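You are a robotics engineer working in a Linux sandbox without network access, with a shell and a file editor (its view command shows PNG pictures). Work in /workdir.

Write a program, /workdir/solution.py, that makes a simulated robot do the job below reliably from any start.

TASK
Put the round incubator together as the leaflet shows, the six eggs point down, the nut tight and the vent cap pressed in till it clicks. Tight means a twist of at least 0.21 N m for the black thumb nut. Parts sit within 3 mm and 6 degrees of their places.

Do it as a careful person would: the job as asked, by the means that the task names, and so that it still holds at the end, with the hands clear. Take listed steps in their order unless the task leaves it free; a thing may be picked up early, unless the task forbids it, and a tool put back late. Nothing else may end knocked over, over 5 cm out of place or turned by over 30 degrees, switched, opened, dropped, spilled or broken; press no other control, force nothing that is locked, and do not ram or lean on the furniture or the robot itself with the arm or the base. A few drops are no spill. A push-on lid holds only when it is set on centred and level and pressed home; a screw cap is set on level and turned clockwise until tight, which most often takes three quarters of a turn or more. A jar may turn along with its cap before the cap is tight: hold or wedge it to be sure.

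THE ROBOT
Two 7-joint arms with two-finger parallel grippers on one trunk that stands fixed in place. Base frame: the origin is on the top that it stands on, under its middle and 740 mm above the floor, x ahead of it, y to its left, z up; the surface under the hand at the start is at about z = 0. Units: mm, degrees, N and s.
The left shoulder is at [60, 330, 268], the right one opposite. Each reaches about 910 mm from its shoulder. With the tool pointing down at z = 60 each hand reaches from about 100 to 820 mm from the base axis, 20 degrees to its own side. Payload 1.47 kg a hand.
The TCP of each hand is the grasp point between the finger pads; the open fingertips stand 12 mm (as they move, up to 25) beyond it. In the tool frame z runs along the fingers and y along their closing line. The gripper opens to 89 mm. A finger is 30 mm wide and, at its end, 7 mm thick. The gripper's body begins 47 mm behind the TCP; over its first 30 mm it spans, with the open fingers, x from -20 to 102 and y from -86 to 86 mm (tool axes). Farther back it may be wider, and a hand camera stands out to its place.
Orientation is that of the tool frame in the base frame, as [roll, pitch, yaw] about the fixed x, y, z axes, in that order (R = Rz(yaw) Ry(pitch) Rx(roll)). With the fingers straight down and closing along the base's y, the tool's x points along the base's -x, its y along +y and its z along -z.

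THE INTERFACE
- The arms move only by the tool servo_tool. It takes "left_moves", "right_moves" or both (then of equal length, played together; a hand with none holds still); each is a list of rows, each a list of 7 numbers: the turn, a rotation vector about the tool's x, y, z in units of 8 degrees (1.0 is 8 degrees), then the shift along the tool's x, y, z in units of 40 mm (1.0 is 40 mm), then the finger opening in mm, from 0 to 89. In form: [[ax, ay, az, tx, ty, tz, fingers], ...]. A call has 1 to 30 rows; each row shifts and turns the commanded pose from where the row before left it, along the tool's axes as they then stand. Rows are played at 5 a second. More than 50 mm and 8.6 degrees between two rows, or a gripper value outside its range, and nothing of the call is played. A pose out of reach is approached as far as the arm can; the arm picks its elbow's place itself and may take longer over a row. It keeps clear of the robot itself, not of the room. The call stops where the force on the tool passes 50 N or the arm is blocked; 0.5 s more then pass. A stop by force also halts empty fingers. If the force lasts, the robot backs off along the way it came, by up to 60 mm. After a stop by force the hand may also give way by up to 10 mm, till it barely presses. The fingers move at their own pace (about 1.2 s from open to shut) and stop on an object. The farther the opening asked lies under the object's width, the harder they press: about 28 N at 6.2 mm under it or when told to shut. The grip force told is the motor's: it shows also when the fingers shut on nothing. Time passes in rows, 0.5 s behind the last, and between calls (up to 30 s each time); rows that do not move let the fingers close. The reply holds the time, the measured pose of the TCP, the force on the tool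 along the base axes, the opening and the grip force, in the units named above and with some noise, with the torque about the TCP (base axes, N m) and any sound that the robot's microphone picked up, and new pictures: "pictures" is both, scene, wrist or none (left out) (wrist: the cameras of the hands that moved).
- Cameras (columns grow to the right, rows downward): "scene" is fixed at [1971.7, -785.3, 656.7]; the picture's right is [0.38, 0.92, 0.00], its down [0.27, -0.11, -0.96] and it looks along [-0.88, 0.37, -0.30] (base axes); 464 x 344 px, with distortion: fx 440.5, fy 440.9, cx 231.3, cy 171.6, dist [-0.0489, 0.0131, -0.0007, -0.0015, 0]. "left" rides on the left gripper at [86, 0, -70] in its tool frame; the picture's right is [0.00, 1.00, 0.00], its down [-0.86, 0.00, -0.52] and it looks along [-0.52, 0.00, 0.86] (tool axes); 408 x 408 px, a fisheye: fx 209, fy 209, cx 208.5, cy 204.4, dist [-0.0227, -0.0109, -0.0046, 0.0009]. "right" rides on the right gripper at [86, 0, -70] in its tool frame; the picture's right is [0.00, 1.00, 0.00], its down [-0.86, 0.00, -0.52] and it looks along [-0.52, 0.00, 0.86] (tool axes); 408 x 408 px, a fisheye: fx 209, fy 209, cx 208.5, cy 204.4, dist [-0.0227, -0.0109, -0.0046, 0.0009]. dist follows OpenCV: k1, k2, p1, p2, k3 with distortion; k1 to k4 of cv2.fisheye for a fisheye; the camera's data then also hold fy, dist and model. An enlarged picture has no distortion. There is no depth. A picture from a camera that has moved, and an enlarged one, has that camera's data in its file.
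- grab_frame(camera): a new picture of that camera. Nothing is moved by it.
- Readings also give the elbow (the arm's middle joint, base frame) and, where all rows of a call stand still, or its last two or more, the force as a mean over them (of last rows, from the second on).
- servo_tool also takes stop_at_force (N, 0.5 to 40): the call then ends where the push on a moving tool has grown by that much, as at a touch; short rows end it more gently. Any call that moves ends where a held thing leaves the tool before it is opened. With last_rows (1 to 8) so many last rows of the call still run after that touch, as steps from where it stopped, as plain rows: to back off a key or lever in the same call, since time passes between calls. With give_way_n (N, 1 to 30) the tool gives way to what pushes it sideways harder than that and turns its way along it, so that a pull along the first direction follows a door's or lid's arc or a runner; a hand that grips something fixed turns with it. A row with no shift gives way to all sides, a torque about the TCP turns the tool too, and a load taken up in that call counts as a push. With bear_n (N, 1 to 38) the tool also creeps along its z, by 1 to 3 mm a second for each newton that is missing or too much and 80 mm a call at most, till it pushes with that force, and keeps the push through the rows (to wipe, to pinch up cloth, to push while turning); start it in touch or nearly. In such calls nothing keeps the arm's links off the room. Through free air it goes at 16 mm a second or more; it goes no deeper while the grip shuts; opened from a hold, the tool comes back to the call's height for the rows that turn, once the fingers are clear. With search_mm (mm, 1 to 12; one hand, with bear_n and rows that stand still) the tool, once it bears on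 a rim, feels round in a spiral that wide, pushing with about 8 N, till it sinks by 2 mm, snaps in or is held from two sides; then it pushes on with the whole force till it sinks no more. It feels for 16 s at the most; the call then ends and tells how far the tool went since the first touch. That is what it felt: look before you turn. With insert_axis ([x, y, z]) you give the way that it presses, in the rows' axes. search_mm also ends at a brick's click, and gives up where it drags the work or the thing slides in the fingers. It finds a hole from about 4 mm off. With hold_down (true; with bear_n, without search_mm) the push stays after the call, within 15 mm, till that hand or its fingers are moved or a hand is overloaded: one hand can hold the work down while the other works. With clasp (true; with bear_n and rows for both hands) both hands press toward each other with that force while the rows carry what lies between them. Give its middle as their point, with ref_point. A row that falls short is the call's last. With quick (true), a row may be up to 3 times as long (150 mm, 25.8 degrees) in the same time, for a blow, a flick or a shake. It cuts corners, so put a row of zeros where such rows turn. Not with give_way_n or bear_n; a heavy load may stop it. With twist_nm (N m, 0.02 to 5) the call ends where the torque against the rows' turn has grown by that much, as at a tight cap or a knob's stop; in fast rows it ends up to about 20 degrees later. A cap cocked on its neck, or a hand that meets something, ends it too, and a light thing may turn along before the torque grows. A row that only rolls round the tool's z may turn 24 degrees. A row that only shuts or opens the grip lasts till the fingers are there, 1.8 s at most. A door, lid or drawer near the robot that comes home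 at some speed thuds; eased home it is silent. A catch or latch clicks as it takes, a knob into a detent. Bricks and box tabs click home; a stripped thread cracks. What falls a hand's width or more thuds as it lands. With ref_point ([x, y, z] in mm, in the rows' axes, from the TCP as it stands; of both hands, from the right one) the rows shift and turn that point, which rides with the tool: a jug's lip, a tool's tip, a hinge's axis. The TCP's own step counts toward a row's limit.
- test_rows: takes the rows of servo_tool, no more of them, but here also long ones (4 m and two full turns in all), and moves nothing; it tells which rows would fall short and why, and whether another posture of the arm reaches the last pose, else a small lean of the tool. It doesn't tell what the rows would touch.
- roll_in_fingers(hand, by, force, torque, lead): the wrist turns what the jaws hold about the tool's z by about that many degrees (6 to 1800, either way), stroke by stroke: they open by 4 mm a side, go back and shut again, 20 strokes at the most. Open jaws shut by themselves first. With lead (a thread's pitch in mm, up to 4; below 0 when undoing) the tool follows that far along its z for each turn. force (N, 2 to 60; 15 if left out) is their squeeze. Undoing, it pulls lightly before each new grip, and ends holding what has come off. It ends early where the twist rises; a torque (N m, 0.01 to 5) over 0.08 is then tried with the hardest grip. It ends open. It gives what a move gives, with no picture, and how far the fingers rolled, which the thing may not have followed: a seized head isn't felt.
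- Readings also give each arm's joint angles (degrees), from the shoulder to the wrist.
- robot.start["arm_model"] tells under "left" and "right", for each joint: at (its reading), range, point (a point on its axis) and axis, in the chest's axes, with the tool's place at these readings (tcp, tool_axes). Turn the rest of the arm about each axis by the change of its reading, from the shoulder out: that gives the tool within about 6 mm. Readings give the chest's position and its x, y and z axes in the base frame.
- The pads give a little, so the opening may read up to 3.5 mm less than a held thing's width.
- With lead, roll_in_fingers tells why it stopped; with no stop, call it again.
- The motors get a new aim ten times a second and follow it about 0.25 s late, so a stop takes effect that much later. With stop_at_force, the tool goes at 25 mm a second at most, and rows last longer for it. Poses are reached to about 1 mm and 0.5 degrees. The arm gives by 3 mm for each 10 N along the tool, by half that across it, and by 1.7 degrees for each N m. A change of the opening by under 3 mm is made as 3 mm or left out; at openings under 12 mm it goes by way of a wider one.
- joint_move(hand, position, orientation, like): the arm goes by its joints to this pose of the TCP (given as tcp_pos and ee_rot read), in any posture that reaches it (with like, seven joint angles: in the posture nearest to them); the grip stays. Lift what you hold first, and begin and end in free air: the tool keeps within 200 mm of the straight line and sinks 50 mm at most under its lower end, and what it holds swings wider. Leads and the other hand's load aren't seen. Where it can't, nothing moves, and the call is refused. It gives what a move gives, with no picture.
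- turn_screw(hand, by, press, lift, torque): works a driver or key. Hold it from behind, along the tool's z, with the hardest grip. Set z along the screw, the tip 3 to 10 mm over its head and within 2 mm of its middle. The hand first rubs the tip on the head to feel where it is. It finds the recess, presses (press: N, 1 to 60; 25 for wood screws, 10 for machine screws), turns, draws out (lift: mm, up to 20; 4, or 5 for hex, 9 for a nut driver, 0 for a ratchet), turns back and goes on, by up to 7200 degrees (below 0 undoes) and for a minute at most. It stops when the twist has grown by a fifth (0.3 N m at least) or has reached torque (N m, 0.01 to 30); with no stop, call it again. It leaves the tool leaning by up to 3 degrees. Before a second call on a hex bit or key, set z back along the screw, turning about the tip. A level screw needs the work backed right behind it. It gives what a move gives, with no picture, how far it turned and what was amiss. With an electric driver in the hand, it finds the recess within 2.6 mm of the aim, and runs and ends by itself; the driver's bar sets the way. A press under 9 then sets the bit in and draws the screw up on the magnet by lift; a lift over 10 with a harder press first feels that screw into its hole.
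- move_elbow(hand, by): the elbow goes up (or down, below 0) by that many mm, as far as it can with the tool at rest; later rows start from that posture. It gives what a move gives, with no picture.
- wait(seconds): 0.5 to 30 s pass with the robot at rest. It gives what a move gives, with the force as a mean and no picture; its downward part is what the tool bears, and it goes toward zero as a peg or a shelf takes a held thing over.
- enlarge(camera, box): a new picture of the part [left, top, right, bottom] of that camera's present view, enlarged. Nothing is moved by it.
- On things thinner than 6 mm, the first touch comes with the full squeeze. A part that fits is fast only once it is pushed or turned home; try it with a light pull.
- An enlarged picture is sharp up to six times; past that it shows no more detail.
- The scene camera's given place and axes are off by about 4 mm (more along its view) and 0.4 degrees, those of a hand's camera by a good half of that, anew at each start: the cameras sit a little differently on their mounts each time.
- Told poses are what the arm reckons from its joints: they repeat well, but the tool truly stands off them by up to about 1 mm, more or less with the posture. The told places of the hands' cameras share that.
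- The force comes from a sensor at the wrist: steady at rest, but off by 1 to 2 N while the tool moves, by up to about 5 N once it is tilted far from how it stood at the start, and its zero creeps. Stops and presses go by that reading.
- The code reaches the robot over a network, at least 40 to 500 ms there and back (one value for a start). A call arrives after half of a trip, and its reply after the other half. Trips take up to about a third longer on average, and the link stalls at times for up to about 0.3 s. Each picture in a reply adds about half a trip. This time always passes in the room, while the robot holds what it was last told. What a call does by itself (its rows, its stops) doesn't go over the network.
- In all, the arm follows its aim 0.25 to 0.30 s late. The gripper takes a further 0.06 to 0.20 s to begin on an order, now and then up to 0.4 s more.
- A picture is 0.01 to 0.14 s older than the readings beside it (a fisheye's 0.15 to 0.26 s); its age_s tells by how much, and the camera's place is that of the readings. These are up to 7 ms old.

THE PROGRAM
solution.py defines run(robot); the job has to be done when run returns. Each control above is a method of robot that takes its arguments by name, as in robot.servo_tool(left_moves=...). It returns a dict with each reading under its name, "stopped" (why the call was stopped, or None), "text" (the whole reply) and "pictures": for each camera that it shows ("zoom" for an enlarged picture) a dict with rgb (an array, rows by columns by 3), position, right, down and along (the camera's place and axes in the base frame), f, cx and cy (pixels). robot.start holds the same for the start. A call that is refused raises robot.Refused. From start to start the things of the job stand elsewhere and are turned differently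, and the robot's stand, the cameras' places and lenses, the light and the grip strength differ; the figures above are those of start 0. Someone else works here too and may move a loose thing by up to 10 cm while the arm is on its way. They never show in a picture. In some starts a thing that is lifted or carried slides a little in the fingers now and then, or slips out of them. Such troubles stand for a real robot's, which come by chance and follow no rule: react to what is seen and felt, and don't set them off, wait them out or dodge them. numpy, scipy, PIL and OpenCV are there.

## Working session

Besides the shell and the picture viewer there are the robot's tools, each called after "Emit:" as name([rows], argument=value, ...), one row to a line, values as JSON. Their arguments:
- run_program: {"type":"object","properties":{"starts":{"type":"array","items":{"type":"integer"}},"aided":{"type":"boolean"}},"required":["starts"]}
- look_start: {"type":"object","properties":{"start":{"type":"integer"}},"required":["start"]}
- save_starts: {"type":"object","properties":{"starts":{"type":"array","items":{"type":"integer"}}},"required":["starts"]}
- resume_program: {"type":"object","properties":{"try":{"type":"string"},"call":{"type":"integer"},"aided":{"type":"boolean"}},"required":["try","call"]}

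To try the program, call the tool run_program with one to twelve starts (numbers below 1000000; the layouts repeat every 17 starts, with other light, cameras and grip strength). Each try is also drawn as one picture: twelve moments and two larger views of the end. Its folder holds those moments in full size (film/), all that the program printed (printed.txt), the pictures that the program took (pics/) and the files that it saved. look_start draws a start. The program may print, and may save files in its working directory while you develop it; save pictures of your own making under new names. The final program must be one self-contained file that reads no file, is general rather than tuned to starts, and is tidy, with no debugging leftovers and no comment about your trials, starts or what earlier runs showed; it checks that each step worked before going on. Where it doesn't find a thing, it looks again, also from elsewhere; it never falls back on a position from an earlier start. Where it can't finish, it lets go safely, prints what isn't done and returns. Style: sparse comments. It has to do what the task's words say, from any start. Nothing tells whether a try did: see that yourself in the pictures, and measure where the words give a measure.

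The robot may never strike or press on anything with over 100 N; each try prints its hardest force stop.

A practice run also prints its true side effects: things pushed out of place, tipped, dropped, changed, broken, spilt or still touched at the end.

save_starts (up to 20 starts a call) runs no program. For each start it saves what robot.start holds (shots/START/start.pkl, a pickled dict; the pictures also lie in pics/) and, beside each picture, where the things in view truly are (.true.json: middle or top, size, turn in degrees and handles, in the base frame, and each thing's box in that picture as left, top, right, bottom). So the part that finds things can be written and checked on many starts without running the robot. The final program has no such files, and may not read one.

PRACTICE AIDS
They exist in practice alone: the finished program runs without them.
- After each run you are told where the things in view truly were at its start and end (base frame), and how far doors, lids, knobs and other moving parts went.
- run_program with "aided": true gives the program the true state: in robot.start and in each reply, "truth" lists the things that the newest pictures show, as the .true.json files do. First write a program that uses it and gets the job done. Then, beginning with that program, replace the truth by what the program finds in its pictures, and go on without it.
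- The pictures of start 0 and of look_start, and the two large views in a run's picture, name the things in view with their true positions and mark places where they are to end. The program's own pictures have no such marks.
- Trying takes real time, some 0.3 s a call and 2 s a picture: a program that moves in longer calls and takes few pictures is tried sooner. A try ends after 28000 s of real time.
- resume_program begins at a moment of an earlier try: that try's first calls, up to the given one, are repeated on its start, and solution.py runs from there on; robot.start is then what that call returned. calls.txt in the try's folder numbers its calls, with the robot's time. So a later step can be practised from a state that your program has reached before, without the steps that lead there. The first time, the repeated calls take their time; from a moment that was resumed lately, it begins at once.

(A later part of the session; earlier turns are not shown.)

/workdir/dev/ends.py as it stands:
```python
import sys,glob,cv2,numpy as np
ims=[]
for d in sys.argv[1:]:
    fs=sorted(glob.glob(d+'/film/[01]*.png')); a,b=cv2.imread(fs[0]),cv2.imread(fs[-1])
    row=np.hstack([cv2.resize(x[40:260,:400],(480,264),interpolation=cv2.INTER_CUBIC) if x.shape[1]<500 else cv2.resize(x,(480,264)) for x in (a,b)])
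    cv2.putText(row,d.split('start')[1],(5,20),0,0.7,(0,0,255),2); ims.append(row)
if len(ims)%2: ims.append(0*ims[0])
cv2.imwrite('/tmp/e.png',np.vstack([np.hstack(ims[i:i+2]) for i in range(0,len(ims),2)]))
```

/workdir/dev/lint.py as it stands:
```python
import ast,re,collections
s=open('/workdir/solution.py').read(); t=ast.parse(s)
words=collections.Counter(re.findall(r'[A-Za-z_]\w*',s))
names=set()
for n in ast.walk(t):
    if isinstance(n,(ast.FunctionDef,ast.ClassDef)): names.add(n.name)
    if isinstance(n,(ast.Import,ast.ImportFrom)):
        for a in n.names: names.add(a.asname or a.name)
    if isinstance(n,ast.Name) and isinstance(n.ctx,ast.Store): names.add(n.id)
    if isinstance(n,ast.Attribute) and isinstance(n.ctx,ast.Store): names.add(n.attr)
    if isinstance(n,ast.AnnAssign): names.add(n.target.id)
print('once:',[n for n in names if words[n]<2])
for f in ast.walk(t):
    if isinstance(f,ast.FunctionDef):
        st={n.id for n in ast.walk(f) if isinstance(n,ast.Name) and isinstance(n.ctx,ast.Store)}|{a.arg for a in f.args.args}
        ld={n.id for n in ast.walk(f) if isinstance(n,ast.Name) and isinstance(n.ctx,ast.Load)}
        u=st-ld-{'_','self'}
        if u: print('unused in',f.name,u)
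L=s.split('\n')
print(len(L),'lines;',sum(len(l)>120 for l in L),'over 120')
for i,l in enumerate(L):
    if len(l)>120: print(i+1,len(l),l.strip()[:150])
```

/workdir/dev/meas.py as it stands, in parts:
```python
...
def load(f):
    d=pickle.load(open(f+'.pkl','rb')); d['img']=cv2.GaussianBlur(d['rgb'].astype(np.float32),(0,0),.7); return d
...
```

Emit:
run_program(starts=[1033,1034,1035,1036,1037,1038])

```text
start 1033: the program ran to its end; ended at 893 s after 479 calls; force stops 0; side effects: none; picture: runs/083_start1033/film.png
truly, at the start (base frame, mm): round incubator base middle [488.0, 38.0, 46.0], turned -178.0 degrees; water pot middle [591.0, -132.0, 13.0], turned 56.0 degrees; water pot middle [725.0, 252.0, 13.0], turned 106.0 degrees; water pot middle [864.0, -9.0, 13.0], turned 85.0 degrees; egg carousel middle [730.0, 61.0, 17.0], turned -172.0 degrees; hatching egg middle [589.0, 260.0, 27.0], turned 60.0 degrees; hatching egg middle [258.0, 73.0, 31.0], turned -178.0 degrees; hatching egg middle [110.0, 105.0, 27.0], turned 54.0 degrees; hatching egg middle [304.0, 232.0, 27.0], turned 58.0 degrees; hatching egg middle [432.0, 262.0, 27.0], turned 56.0 degrees; hatching egg middle [274.0, 321.0, 27.0], turned 1.0 degrees; clear dome middle [257.0, -82.0, 48.0], turned 176.0 degrees; black thumb nut middle [745.0, -102.0, 9.0], turned 86.0 degrees; vent cap middle [859.0, 219.0, 13.0], turned -20.0 degrees; leaflet middle [505.0, -313.0, 133.0], turned 179.0 degrees; hatching egg holder middle [257.0, 106.0, 13.0], turned -178.0 degrees
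truly, at the end (base frame, mm): round incubator base middle [487.0, 37.0, 46.0], turned -178.0 degrees; egg carousel middle [488.0, 29.0, 59.0], turned -177.0 degrees; hatching egg middle [547.0, 32.0, 73.0], turned 48.0 degrees; hatching egg middle [431.0, 26.0, 73.0], turned -176.0 degrees; hatching egg middle [520.0, -20.0, 73.0], turned 147.0 degrees; hatching egg middle [462.0, -22.0, 73.0], turned 1.0 degrees; hatching egg middle [515.0, 81.0, 73.0], turned 90.0 degrees; hatching egg middle [457.0, 78.0, 73.0], turned 48.0 degrees; clear dome middle [488.0, 30.0, 96.0], turned 180.0 degrees; black thumb nut middle [488.0, 29.0, 85.0], turned 94.0 degrees; vent cap middle [488.0, 30.0, 146.0], turned -32.0 degrees; leaflet middle [505.0, -313.0, 133.0], turned 179.0 degrees
the pot is not where it was expected
The incubator is put together.

start 1034: the program ran to its end; ended at 925 s after 518 calls; force stops 0; side effects: none; picture: runs/083_start1034/film.png
truly, at the start (base frame, mm): round incubator base middle [434.0, -70.0, 46.0], turned 5.0 degrees; water pot middle [491.0, 131.0, 13.0], turned -173.0 degrees; water pot middle [599.0, 183.0, 13.0], turned -166.0 degrees; water pot middle [616.0, 275.0, 13.0], turned 119.0 degrees; egg carousel middle [656.0, -2.0, 17.0], turned 175.0 degrees; hatching egg middle [268.0, 65.0, 31.0], turned -178.0 degrees; hatching egg middle [41.0, 211.0, 27.0], turned 174.0 degrees; hatching egg middle [374.0, 202.0, 27.0], turned -66.0 degrees; hatching egg middle [274.0, 318.0, 27.0], turned -12.0 degrees; hatching egg middle [286.0, 253.0, 27.0], turned 0.0 degrees; hatching egg middle [134.0, 127.0, 31.0], turned -178.0 degrees; clear dome middle [183.0, -94.0, 48.0], turned 176.0 degrees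; black thumb nut middle [785.0, -102.0, 9.0], turned -121.0 degrees; vent cap middle [857.0, 108.0, 13.0], turned -104.0 degrees; leaflet middle [430.0, -319.0, 133.0], turned -180.0 degrees; hatching egg holder middle [201.0, 96.0, 13.0], turned -178.0 degrees
truly, at the end (base frame, mm): round incubator base middle [433.0, -70.0, 46.0], turned 5.0 degrees; egg carousel middle [433.0, -62.0, 59.0], turned -175.0 degrees; hatching egg middle [400.0, -15.0, 73.0], turned -174.0 degrees; hatching egg middle [466.0, -110.0, 73.0], turned 152.0 degrees; hatching egg middle [491.0, -57.0, 73.0], turned -87.0 degrees; hatching egg middle [458.0, -9.0, 73.0], turned -25.0 degrees; hatching egg middle [376.0, -67.0, 73.0], turned 50.0 degrees; hatching egg middle [409.0, -115.0, 73.0], turned -174.0 degrees; clear dome middle [433.0, -62.0, 96.0], turned 151.0 degrees; black thumb nut middle [433.0, -62.0, 85.0], turned -113.0 degrees; vent cap middle [433.0, -62.0, 146.0], turned -129.0 degrees; leaflet middle [430.0, -319.0, 133.0], turned -180.0 degrees
the carousel is not where it was expected
the right hand did not get through: stopped in row 18 (right hand): the held thing left the tool; the commanded pose is now the measured one
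The incubator is put together.

start 1035: the program ran to its end; ended at 944 s after 517 calls; force stops 0; side effects: none; picture: runs/083_start1035/film.png
truly, at the start (base frame, mm): round incubator base middle [466.0, 203.0, 46.0], turned 1.0 degrees; water pot middle [525.0, -13.0, 13.0], turned 52.0 degrees; water pot middle [638.0, 281.0, 13.0], turned -96.0 degrees; water pot middle [871.0, -24.0, 13.0], turned -97.0 degrees; egg carousel middle [676.0, 25.0, 17.0], turned -178.0 degrees; hatching egg middle [311.0, 67.0, 31.0], turned -180.0 degrees; hatching egg middle [415.0, 9.0, 27.0], turned 22.0 degrees; hatching egg middle [99.0, 185.0, 27.0], turned 47.0 degrees; hatching egg middle [245.0, 66.0, 31.0], turned 105.0 degrees; hatching egg middle [314.0, 279.0, 27.0], turned -127.0 degrees; hatching egg middle [228.0, 254.0, 27.0], turned -145.0 degrees; clear dome middle [260.0, -90.0, 48.0], turned -180.0 degrees; black thumb nut middle [730.0, 317.0, 9.0], turned -148.0 degrees; vent cap middle [860.0, 96.0, 13.0], turned -151.0 degrees; hatching egg holder middle [245.0, 100.0, 13.0], turned 180.0 degrees; leaflet middle [390.0, -307.0, 133.0], turned -178.0 degrees
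truly, at the end (base frame, mm): round incubator base middle [466.0, 204.0, 46.0], turned 1.0 degrees; egg carousel middle [466.0, 212.0, 59.0], turned -179.0 degrees; hatching egg middle [436.0, 261.0, 73.0], turned 137.0 degrees; hatching egg middle [496.0, 162.0, 73.0], turned 38.0 degrees; hatching egg middle [524.0, 212.0, 73.0], turned 47.0 degrees; hatching egg middle [438.0, 161.0, 73.0], turned 122.0 degrees; hatching egg middle [408.0, 211.0, 73.0], turned -125.0 degrees; hatching egg middle [494.0, 262.0, 73.0], turned -145.0 degrees; clear dome middle [467.0, 212.0, 96.0], turned -149.0 degrees; black thumb nut middle [465.0, 212.0, 85.0], turned -174.0 degrees; vent cap middle [467.0, 212.0, 146.0], turned -119.0 degrees; leaflet middle [390.0, -307.0, 133.0], turned -178.0 degrees
The incubator is put together.

start 1036: the program ran to its end; ended at 843 s after 464 calls; force stops 0; side effects: none; picture: runs/083_start1036/film.png
truly, at the start (base frame, mm): round incubator base middle [330.0, -193.0, 46.0], turned -45.0 degrees; water pot middle [156.0, -253.0, 13.0], turned -33.0 degrees; water pot middle [376.0, -25.0, 13.0], turned -66.0 degrees; water pot middle [120.0, 198.0, 13.0], turned -36.0 degrees; egg carousel middle [233.0, 57.0, 17.0], turned -66.0 degrees; hatching egg middle [480.0, -59.0, 27.0], turned 146.0 degrees; hatching egg middle [618.0, -511.0, 27.0], turned -119.0 degrees; hatching egg middle [247.0, -384.0, 27.0], turned 120.0 degrees; hatching egg middle [403.0, -604.0, 27.0], turned -24.0 degrees; hatching egg middle [491.0, -149.0, 27.0], turned 43.0 degrees; hatching egg middle [341.0, -445.0, 27.0], turned 24.0 degrees; clear dome middle [587.0, -247.0, 48.0], turned -45.0 degrees; black thumb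 nut middle [114.0, -108.0, 9.0], turned 79.0 degrees; vent cap middle [35.0, -176.0, 13.0], turned -62.0 degrees; leaflet middle [589.0, 47.0, 133.0], turned -44.0 degrees
truly, at the end (base frame, mm): round incubator base middle [330.0, -193.0, 46.0], turned -45.0 degrees; water pot middle [385.0, -202.0, 27.0], turned -47.0 degrees; water pot middle [322.0, -138.0, 27.0], turned -19.0 degrees; egg carousel middle [336.0, -188.0, 59.0], turned -105.0 degrees; hatching egg middle [321.0, -243.0, 73.0], turned 146.0 degrees; hatching egg middle [352.0, -131.0, 73.0], turned -104.0 degrees; hatching egg middle [281.0, -202.0, 73.0], turned 120.0 degrees; hatching egg middle [377.0, -228.0, 73.0], turned 50.0 degrees; hatching egg middle [393.0, -172.0, 73.0], turned 73.0 degrees; hatching egg middle [295.0, -147.0, 73.0], turned 129.0 degrees; clear dome middle [337.0, -187.0, 96.0], turned -45.0 degrees; black thumb nut middle [336.0, -188.0, 85.0], turned 20.0 degrees; vent cap middle [337.0, -187.0, 146.0], turned -62.0 degrees; hatching egg holder middle [463.0, -392.0, 13.0], turned -45.0 degrees
The incubator is put together.

start 1037: the program ran to its end; ended at 919 s after 468 calls; force stops 0; side effects: none; picture: runs/083_start1037/film.png
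truly, at the start (base frame, mm): round incubator base middle [420.0, -53.0, 46.0], turned 0.0 degrees; water pot middle [429.0, 99.0, 13.0], turned -82.0 degrees; water pot middle [416.0, -295.0, 13.0], turned 166.0 degrees; water pot middle [52.0, 111.0, 13.0], turned 13.0 degrees; egg carousel middle [181.0, -25.0, 17.0], turned -7.0 degrees; hatching egg middle [589.0, -67.0, 31.0], turned 0.0 degrees; hatching egg middle [672.0, -195.0, 27.0], turned 57.0 degrees; hatching egg middle [517.0, -274.0, 27.0], turned -169.0 degrees; hatching egg middle [802.0, -112.0, 27.0], turned -90.0 degrees; hatching egg middle [692.0, -321.0, 27.0], turned 13.0 degrees; hatching egg middle [425.0, -220.0, 27.0], turned -91.0 degrees; clear dome middle [634.0, 80.0, 48.0], turned -1.0 degrees; black thumb nut middle [328.0, -311.0, 9.0], turned 57.0 degrees; vent cap middle [48.0, -239.0, 13.0], turned 148.0 degrees; leaflet middle [423.0, 314.0, 133.0], turned 0.0 degrees; hatching egg holder middle [655.0, -100.0, 13.0], turned 0.0 degrees
truly, at the end (base frame, mm): round incubator base middle [419.0, -53.0, 46.0], turned 0.0 degrees; water pot middle [374.0, -19.0, 27.0], turned -67.0 degrees; water pot middle [419.0, -96.0, 27.0], turned -120.0 degrees; water pot middle [464.0, -18.0, 27.0], turned 88.0 degrees; egg carousel middle [419.0, -45.0, 59.0], turned -59.0 degrees; hatching egg middle [477.0, -43.0, 73.0], turned 0.0 degrees; hatching egg middle [390.0, 6.0, 73.0], turned 118.0 degrees; hatching egg middle [362.0, -45.0, 73.0], turned 161.0 degrees; hatching egg middle [448.0, 6.0, 73.0], turned -45.0 degrees; hatching egg middle [449.0, -94.0, 73.0], turned 29.0 degrees; hatching egg middle [391.0, -96.0, 73.0], turned -75.0 degrees; clear dome middle [420.0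, -45.0, 96.0], turned -16.0 degrees; black thumb nut middle [419.0, -45.0, 85.0], turned 77.0 degrees; vent cap middle [420.0, -45.0, 146.0], turned 147.0 degrees; leaflet middle [423.0, 314.0, 133.0], turned 0.0 degrees
the carousel is not where it was expected
the right hand did not get through: out of reach
The incubator is put together.

start 1038: the program ran to its end; ended at 1456 s after 884 calls; force stops 0; side effects: none; picture: runs/083_start1038/film.png
truly, at the start (base frame, mm): round incubator base middle [474.0, 48.0, 46.0], turned 180.0 degrees; water pot middle [687.0, 176.0, 13.0], turned -77.0 degrees; water pot middle [605.0, -39.0, 13.0], turned -179.0 degrees; water pot middle [618.0, 110.0, 13.0], turned 161.0 degrees; egg carousel middle [796.0, -38.0, 17.0], turned 121.0 degrees; hatching egg middle [648.0, -46.0, 21.0], turned -64.0 degrees; hatching egg middle [97.0, 103.0, 27.0], turned 49.0 degrees; hatching egg middle [151.0, 216.0, 27.0], turned 109.0 degrees; hatching egg middle [311.0, 156.0, 32.0], turned 176.0 degrees; hatching egg middle [415.0, 266.0, 27.0], turned -23.0 degrees; hatching egg middle [297.0, 225.0, 27.0], turned -80.0 degrees; clear dome middle [277.0, -36.0, 48.0], turned -150.0 degrees; black thumb nut middle [713.0, 355.0, 9.0], turned 148.0 degrees; vent cap middle [810.0, 127.0, 13.0], turned 0.0 degrees; hatching egg holder middle [242.0, 132.0, 13.0], turned 174.0 degrees
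truly, at the end (base frame, mm): round incubator base middle [474.0, 48.0, 46.0], turned 180.0 degrees; egg carousel middle [474.0, 40.0, 59.0], turned 120.0 degrees; hatching egg middle [502.0, -10.0, 73.0], turned 59.0 degrees; hatching egg middle [60.0, -243.0, 20.0], turned -133.0 degrees; hatching egg middle [416.0, 41.0, 73.0], turned 167.0 degrees; hatching egg middle [446.0, 90.0, 73.0], turned -125.0 degrees; hatching egg middle [503.0, 90.0, 73.0], turned 6.0 degrees; hatching egg middle [532.0, 40.0, 73.0], turned -80.0 degrees; clear dome middle [277.0, -36.0, 48.0], turned -150.0 degrees; black thumb nut middle [473.0, 40.0, 85.0], turned 107.0 degrees; vent cap middle [810.0, 127.0, 13.0], turned 0.0 degrees
the left hand did not get through: stopped in row 5 (left hand): the held thing left the tool; the commanded pose is now the measured one
the left hand did not get through: stopped in row 10 (left hand): the held thing left the tool; the commanded pose is now the measured one
Not done: put the eggs in; put the dome on; put the cap in; press the cap home
```

View /tmp/e.png

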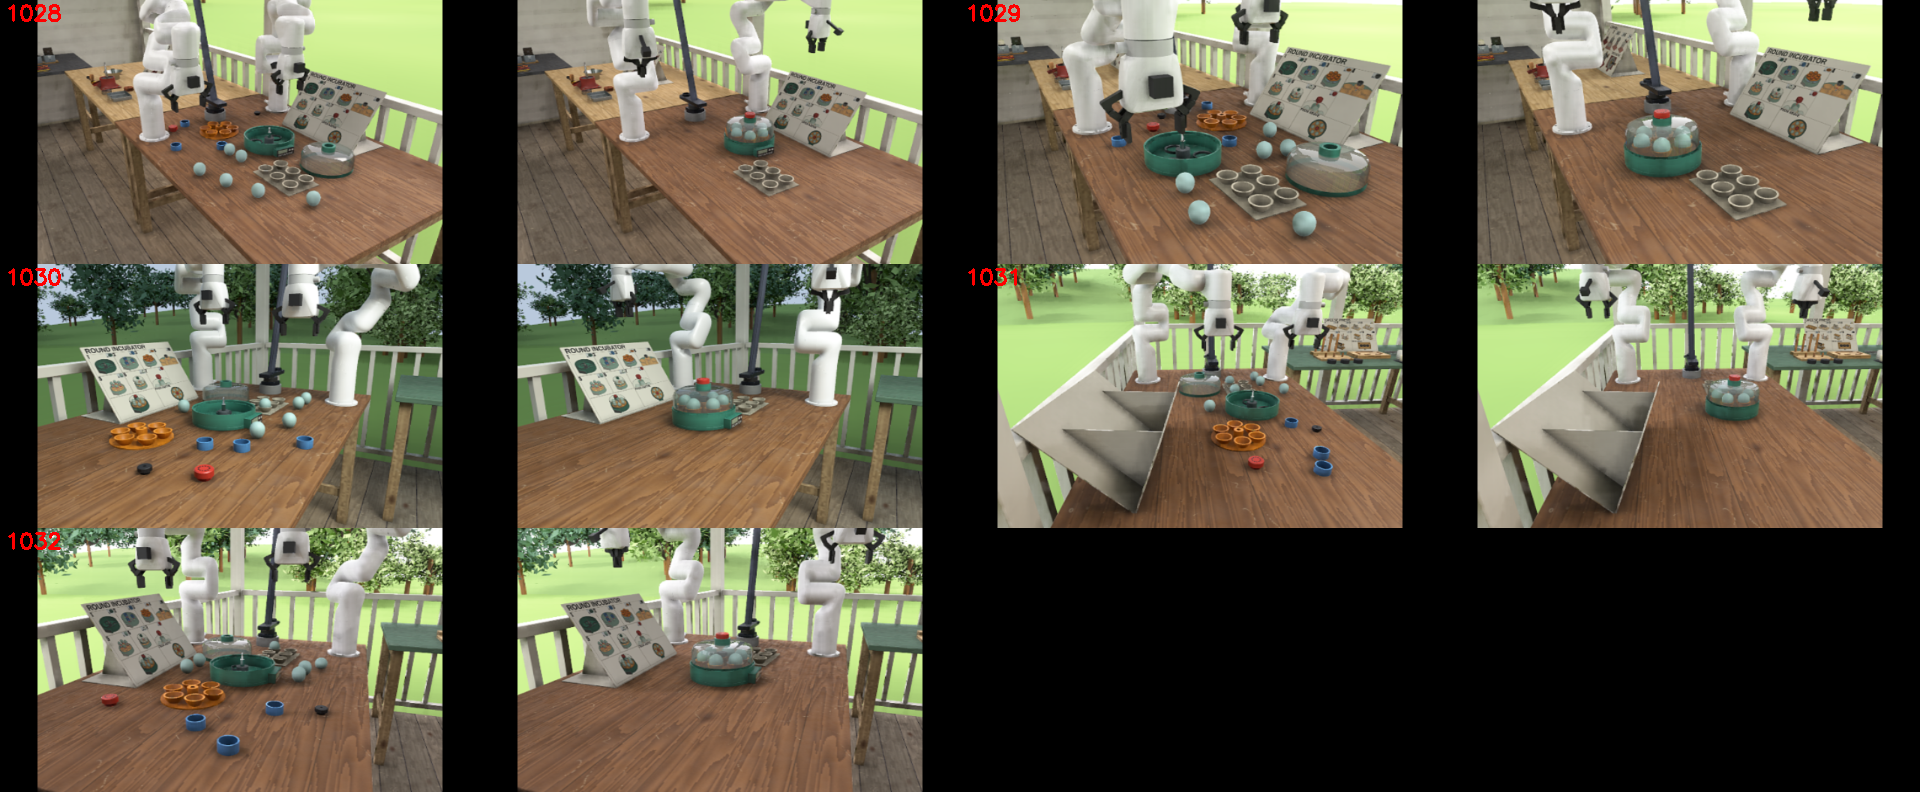

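```bash
cd /workdir; awk '$4=="wait"{printf "%s:%s ",$1,$2}' runs/083_start1038/calls.txt; echo; awk '$4=="roll_in_fingers"{printf "%s ",$1}' runs/083_start1038/calls.txt; echo; python - <<'E'
import glob,json,numpy as np
fs=sorted(glob.glob('runs/083_start1038/pics/*.json'),key=lambda f:int(f.split('/')[-1].split('_')[0]))
out=[]
for f in fs:
    n=int(f.split('/')[-1].split('_')[0]); d=json.load(open(f))
    if 430<n<760 and 'position' in d:
        p,a=np.array(d['position']),np.array(d['along']); q=p+a*(30-p[2])/a[2]
        out.append(f"{f.split('/')[-1][:5]}({q[0]:.0f},{q[1]:.0f};{p[2]:.0f})")
print(' '.join(out))
E
```

```text
259:560.8 399:766.3 502:914.1 
232 234 236 238 240 242 
431_z(307,10;205) 436_z(94,122;172) 439_z(108,67;99) 447_l(63,347;450) 451_l(521,78;237) 452_z(522,78;237) 456_l(428,74;239) 457_z(428,73;239) 460_l(456,-18;238) 461_z(456,-18;238) 465_l(183,285;470) 468_l(115,227;470) 471_l(203,162;470) 474_l(431,71;490) 477_l(694,22;506) 480_l(189,351;469) 484_r(183,-286;470) 487_r(114,-228;470) 491_r(201,-162;470) 494_r(430,-72;490) 497_r(690,-22;506) 500_r(189,-353;470) 504_z(640,-48;192) 507_r(639,9;232) 508_z(639,9;232) 511_r(597,-70;232) 512_z(597,-70;232) 515_r(685,-90;232) 516_z(685,-90;232) 523_z(646,-48;132) 528_l(692,-9;222) 529_z(692,-9;222) 532_l(609,-17;241) 533_z(609,-17;241) 538_l(631,-101;222) 539_z(631,-101;222) 542_z(648,-48;132) 545_z(689,6;64) 554_l(636,-102;502) 558_l(701,-52;223) 559_z(701,-52;223) 562_l(617,-56;240) 563_z(617,-56;240) 568_l(637,-140;222) 569_z(637,-140;222) 576_z(64,-298;96) 581_z(654,-90;191) 584_r(646,-34;231) 585_z(646,-34;231) 588_r(603,-112;232) 589_z(603,-112;232) 592_r(689,-133;231) 593_z(689,-133;231) 596_z(647,-89;184) 599_z(694,-83;110) 602_z(636,-99;141) 614_z(638,-125;132) 619_r(638,-64;232) 620_z(638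,-64;232) 623_r(586,-137;231) 624_z(586,-137;231) 629_r(669,-168;230) 630_z(669,-167;231) 633_z(637,-126;132) 636_z(629,-59;66) 639_z(680,-99;180) 652_z(629,-123;193) 655_z(670,-112;118) 658_z(591,-62;140) 660_z(499,-25;196) 661_z(499,-25;196) 670_z(490,-49;239) 675_l(184,285;469) 678_l(115,226;470) 681_l(202,161;469) 684_l(430,70;489) 688_l(692,21;506) 691_l(190,352;469) 695_r(183,-286;470) 698_r(112,-231;470) 701_r(201,-163;470) 704_r(430,-72;490) 707_r(691,-23;506) 710_r(188,-354;470) 714_z(65,-300;97) 719_l(183,285;469) 722_l(115,226;470) 725_l(203,160;470) 728_l(432,70;489) 731_l(693,20;506) 735_l(189,352;469) 739_r(182,-285;470) 742_r(113,-231;470) 745_r(201,-164;470) 748_r(431,-71;490) 751_r(690,-23;507) 754_r(188,-353;470)
```

View /workdir/runs/083_start1038/film.png

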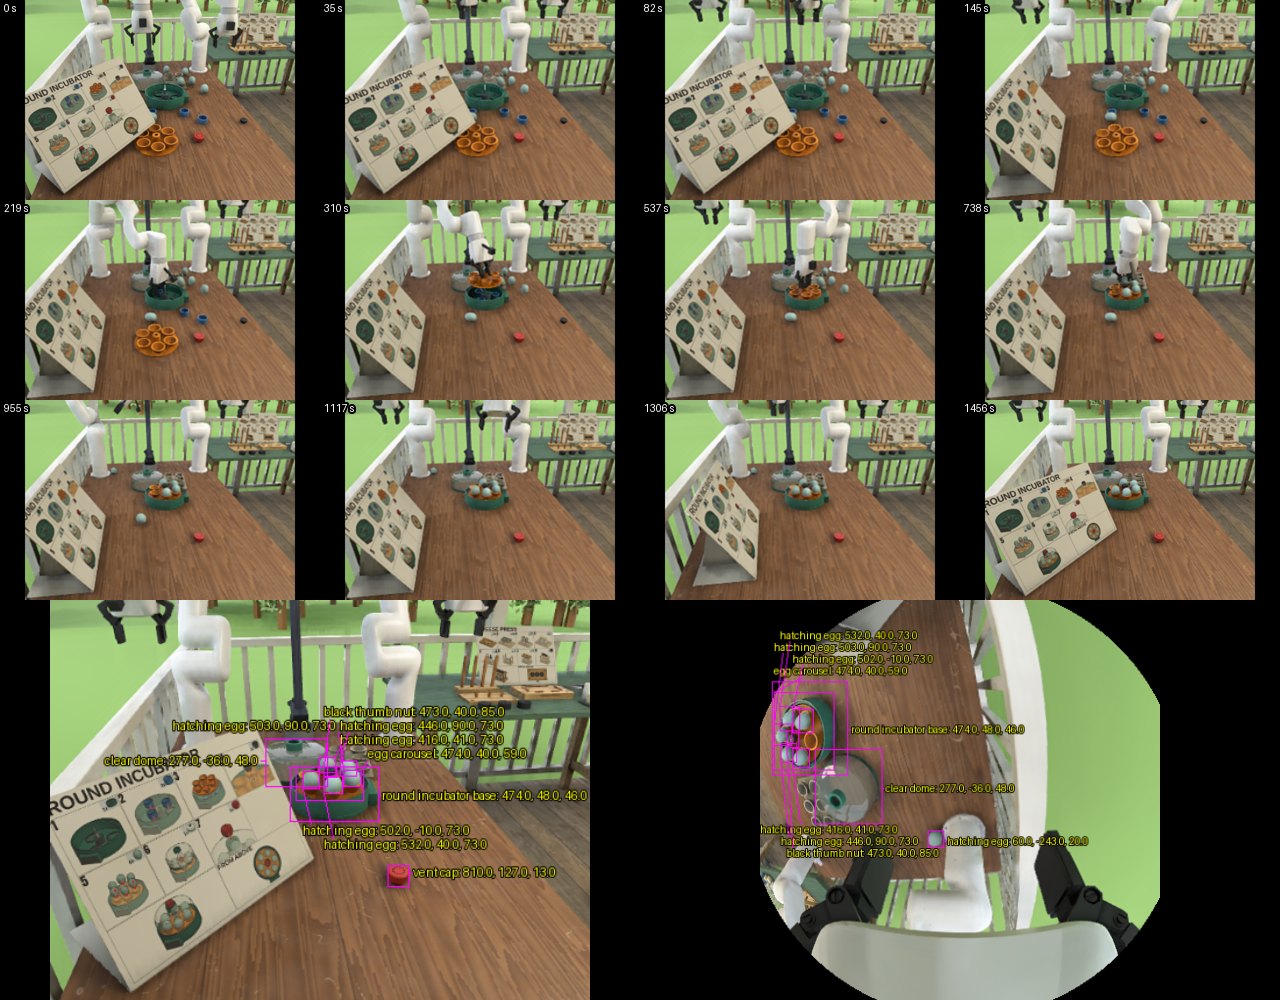

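```bash
cd /workdir; sed -n '/^def plan_push/,/^def handing_over/p' src/70_planning.py; sed -n '/^class Obstacles/,$p' src/30_world.py; grep -n "self.column" src/20_shapes.py; python - <<'E'
import cv2,numpy as np
ims=[cv2.resize(cv2.imread(f'runs/083_start1038/pics/{n}.png'),(440,440)) for n in ('439_zoom','576_zoom','714_zoom','487_right')]
cv2.imwrite('/tmp/s.png',np.hstack(ims))
E
```

```text
def plan_push(bench, thing):
    """The handiest way for shut fingers to push a thing along the table to where there is more room; or None."""
    radius, balls, choices = thing.kind.radius, gripper_balls(0), []
    stances = np.array([shift(z=7) @ pointing_down(heading, lean) @ shift(z=-fingertip(0) - abs(lean) / 4)
                        for heading, lean in product(range(0, 360, 90), (0, 20, -20))])
    for (hand, arm), angle in product(bench.rig.arms.items(), range(0, 360, 15)):
        track = thing.middle + polar((15, 40, PUSH), angle)
        room = bench.obstacles(hand, thing).room(np.c_[track, np.full(3, radius)], table=False)
        if room.min() > -1 and bench.table.depth(track[-1]) > 120:
            starts = shift(*thing.middle[:2]) @ turn(z=angle) @ shift(-radius - 24) @ stances
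            costs = (strain(arm, starts) + lean_of(starts) / 3 + crowding(bench.obstacles(hand), 0, starts, backward)
                     - min(room[-1], 50))
            choices += [(cost, hand, start, angle) for cost, start in zip(costs, starts) if np.isfinite(cost)]
    for _, hand, start, angle in sorted(choices, key=lambda choice: choice[0])[:40]:
        arm, obstacles = bench.rig.arms[hand], bench.obstacles(hand, thing)
        path = spaced([start, shift(*polar(PUSH + 12, angle)) @ start], 15)
        approach = obstacles.tool_room(balls, path).min() > 1 and way_in(arm, obstacles, start, 0)
        if approach and passable(arm, obstacles, approach[0], path) is not None:
            goal = shift(*polar(PUSH, angle)) @ thing.pose
            return Plan(thing, hand, inverse(thing.pose) @ start, approach[1], path, goal, False)
    return None


def handing_over(arm, point=(0, 0, 0)):
class Obstacles:
    """What one hand has to keep clear of."""

    def __init__(self, things, stand, fixed, own):
        self.level = np.vstack([fixed] + [solids_of(t) for t in things if tilt_of(t.pose) < 5])
        self.tilted = [(inverse(t.pose), np.array(t.kind.solids)) for t in things if tilt_of(t.pose) >= 5]
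        self.stand, self.own = stand, own

    def room(self, balls, own=True, table=True):
        """The free space around each ball."""
        points = balls[..., :3]
        low, high = points.reshape(-1, 3).min(0) - 140, points.reshape(-1, 3).max(0) + 140
        solids = np.vstack([self.level] + [self.own] * own)
        near = (np.abs(solids[:, :2] - (low + high)[:2] / 2) < (high - low)[:2] / 2 + solids[:, 3:4]).all(1)
        solids = solids[near & (solids[:, 5] > low[2])]
        room = np.minimum(points[..., 0] + 190, 200)
        if table:
            room = np.minimum(room, points[..., 2])
        if len(solids):
            room = np.minimum(room, solid_distances(solids, points).min(-1))
        for frame, shape in self.tilted:
            room = np.minimum(room, solid_distances(shape, apply(frame, points)).min(-1))
        if self.stand is not None:
            room = np.minimum(room, stand_distances(self.stand, points) - 4)
        return room - balls[..., 3]

    def tool_room(self, balls, tools):
        """The free space around the balls of a tool at each of its poses."""
        return self.room(placed(balls, tools)).min(-1)

    def arm_room(self, arm, postures):
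        balls = np.array([arm.link_balls(joints) for joints in postures])
        return min(self.room(balls, own=False).min(), self.room(balls[:, :4]).min())
178:        self.column = np.array([(*self.shoulder[:2], 0, 64, 0, 14, 0), (*self.shoulder[:2], 0, 50, 0, 200, 0),
```

View /tmp/s.png

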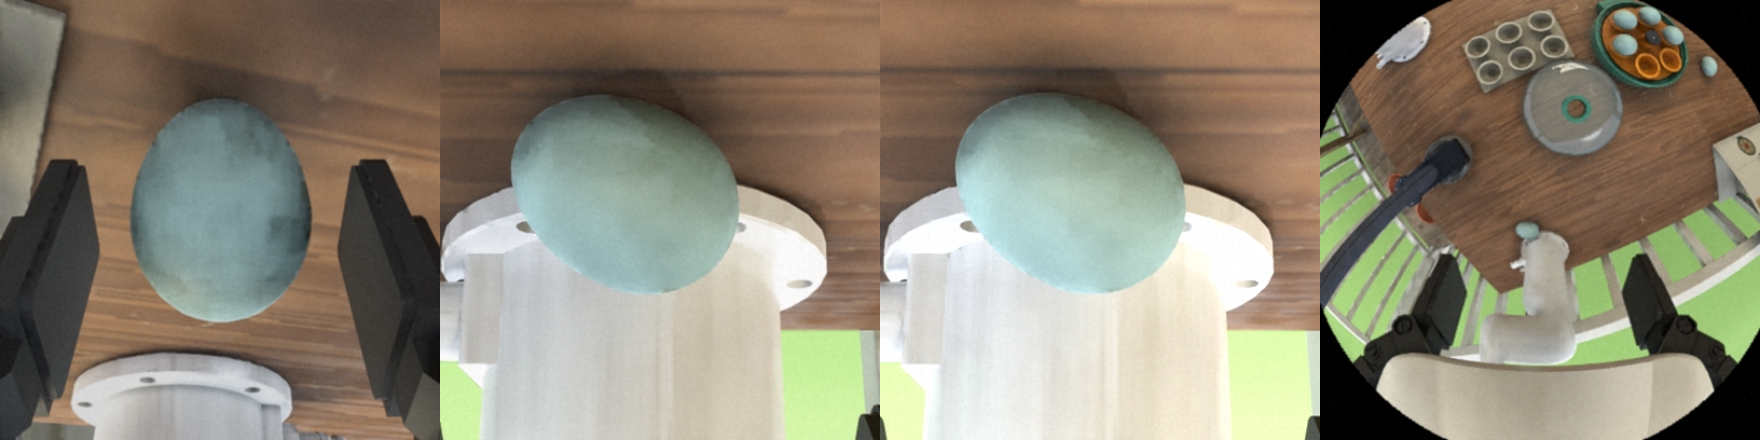

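```bash
cd /workdir; cmp solution.py final_candidate_081.py && echo same; python dev/lint.py; wc -l solution.py; ls runs | tail -15
```

```text
same
once: []
2380 lines; 0 over 120
2379 solution.py
080_start1026
080_start1027
081_start1028
081_start1029
081_start1030
081_start1031
081_start1032
081_start1041
082_start1041
083_start1033
083_start1034
083_start1035
083_start1036
083_start1037
083_start1038
```

```bash
cd /workdir; python dev/ends.py runs/083_start103[3-7]; ls -la /tmp/e.png
```

```text
-rw-r--r-- 1 agent agent 1869371 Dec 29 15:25 /tmp/e.png
```

View /tmp/e.png

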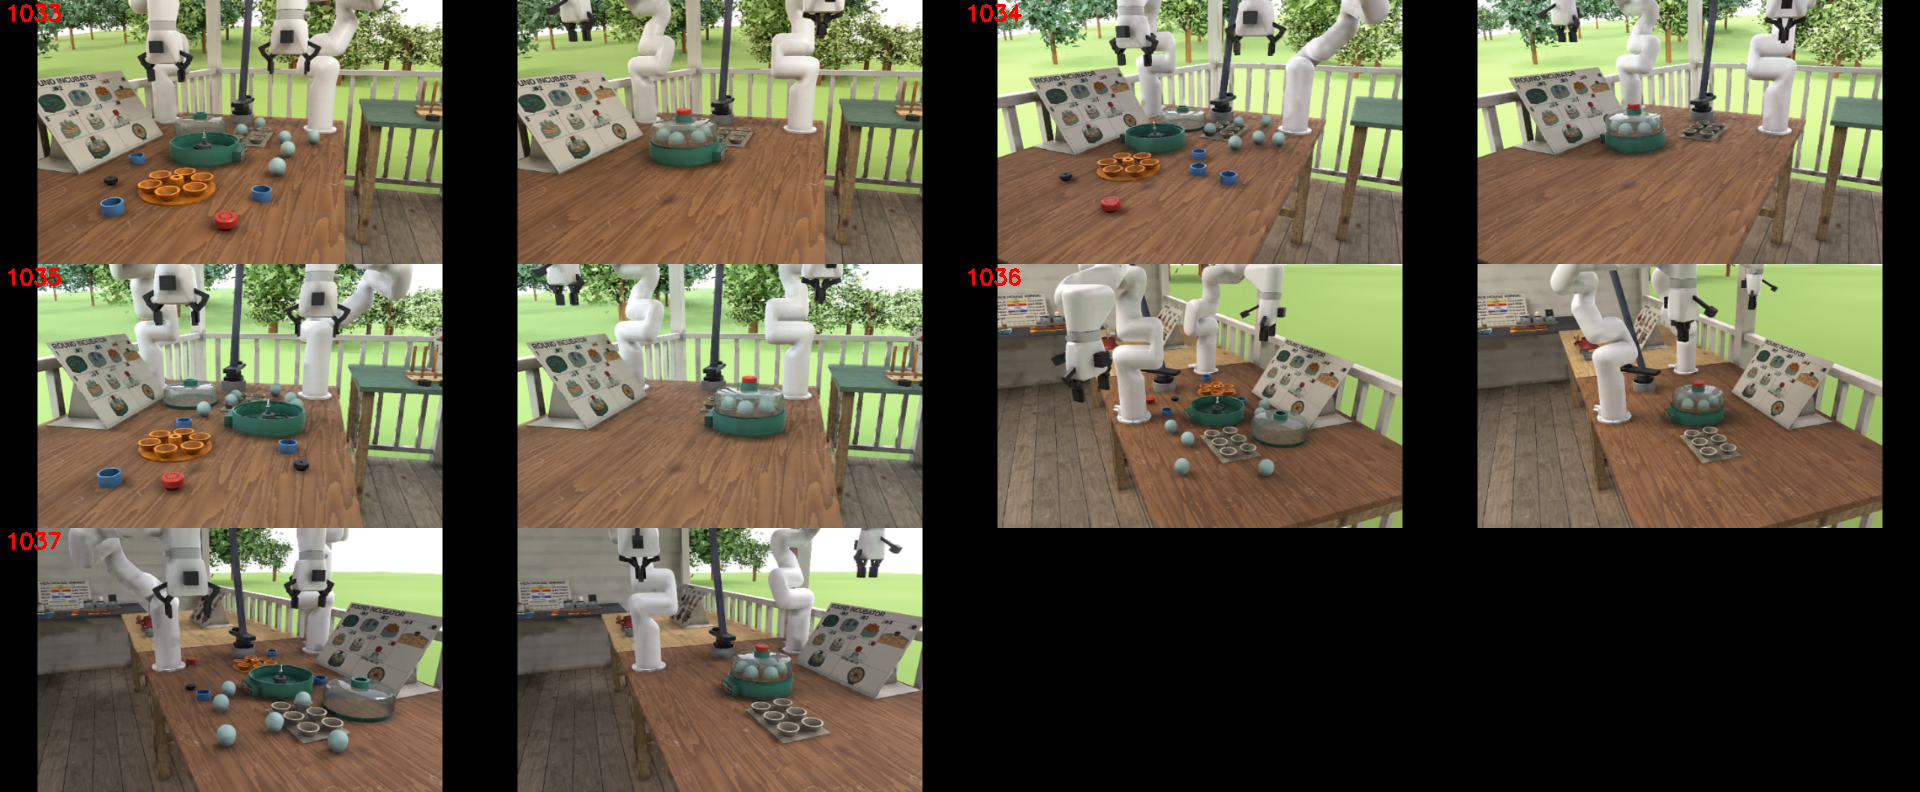

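```bash
cd /workdir; ls runs/083_start1033 runs/081_start1031; cat dev/ends.py; for r in runs/081_start10{28,29,30,31,32,41} runs/083_start10{33,34,35,36,37,38}; do echo == $r; cat $r/printed.txt | tail -20; done
```

```text
runs/081_start1031:
calls.txt
film
film.png
pics
printed.txt
solution.py

runs/083_start1033:
calls.txt
film
film.png
pics
printed.txt
solution.py
import sys,glob,cv2,numpy as np
ims=[]
for d in sys.argv[1:]:
    fs=sorted(glob.glob(d+'/film/[01]*.png')); a,b=cv2.imread(fs[0]),cv2.imread(fs[-1])
    row=np.hstack([cv2.resize(x[40:260,:400],(480,264),interpolation=cv2.INTER_CUBIC) if x.shape[1]<500 else cv2.resize(x,(480,264)) for x in (a,b)])
    cv2.putText(row,d.split('start')[1],(5,20),0,0.7,(0,0,255),2); ims.append(row)
if len(ims)%2: ims.append(0*ims[0])
cv2.imwrite('/tmp/e.png',np.vstack([np.hstack(ims[i:i+2]) for i in range(0,len(ims),2)]))
== runs/081_start1028
The incubator is put together.
== runs/081_start1029
the right hand did not get through: stopped in row 6 (right hand): the held thing left the tool; the commanded pose is now the measured one
the right hand did not get through: stopped in row 11 (right hand): the held thing left the tool; the commanded pose is now the measured one
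The incubator is put together.
== runs/081_start1030
the left hand did not get through: stopped in row 12 (left hand): the held thing left the tool; the commanded pose is now the measured one
The incubator is put together.
== runs/081_start1031
The incubator is put together.
== runs/081_start1032
the carousel is not where it was expected
the cap is not where it was expected
The incubator is put together.
== runs/081_start1041
the left hand did not get through: stopped in row 8 (left hand): the held thing left the tool; the commanded pose is now the measured one
an egg has broken
Not done: replace the broken egg
== runs/083_start1033
the pot is not where it was expected
The incubator is put together.
== runs/083_start1034
the carousel is not where it was expected
the right hand did not get through: stopped in row 18 (right hand): the held thing left the tool; the commanded pose is now the measured one
The incubator is put together.
== runs/083_start1035
The incubator is put together.
== runs/083_start1036
The incubator is put together.
== runs/083_start1037
the carousel is not where it was expected
the right hand did not get through: out of reach
The incubator is put together.
== runs/083_start1038
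the left hand did not get through: stopped in row 5 (left hand): the held thing left the tool; the commanded pose is now the measured one
the left hand did not get through: stopped in row 10 (left hand): the held thing left the tool; the commanded pose is now the measured one
Not done: put the eggs in; put the dome on; put the cap in; press the cap home
```

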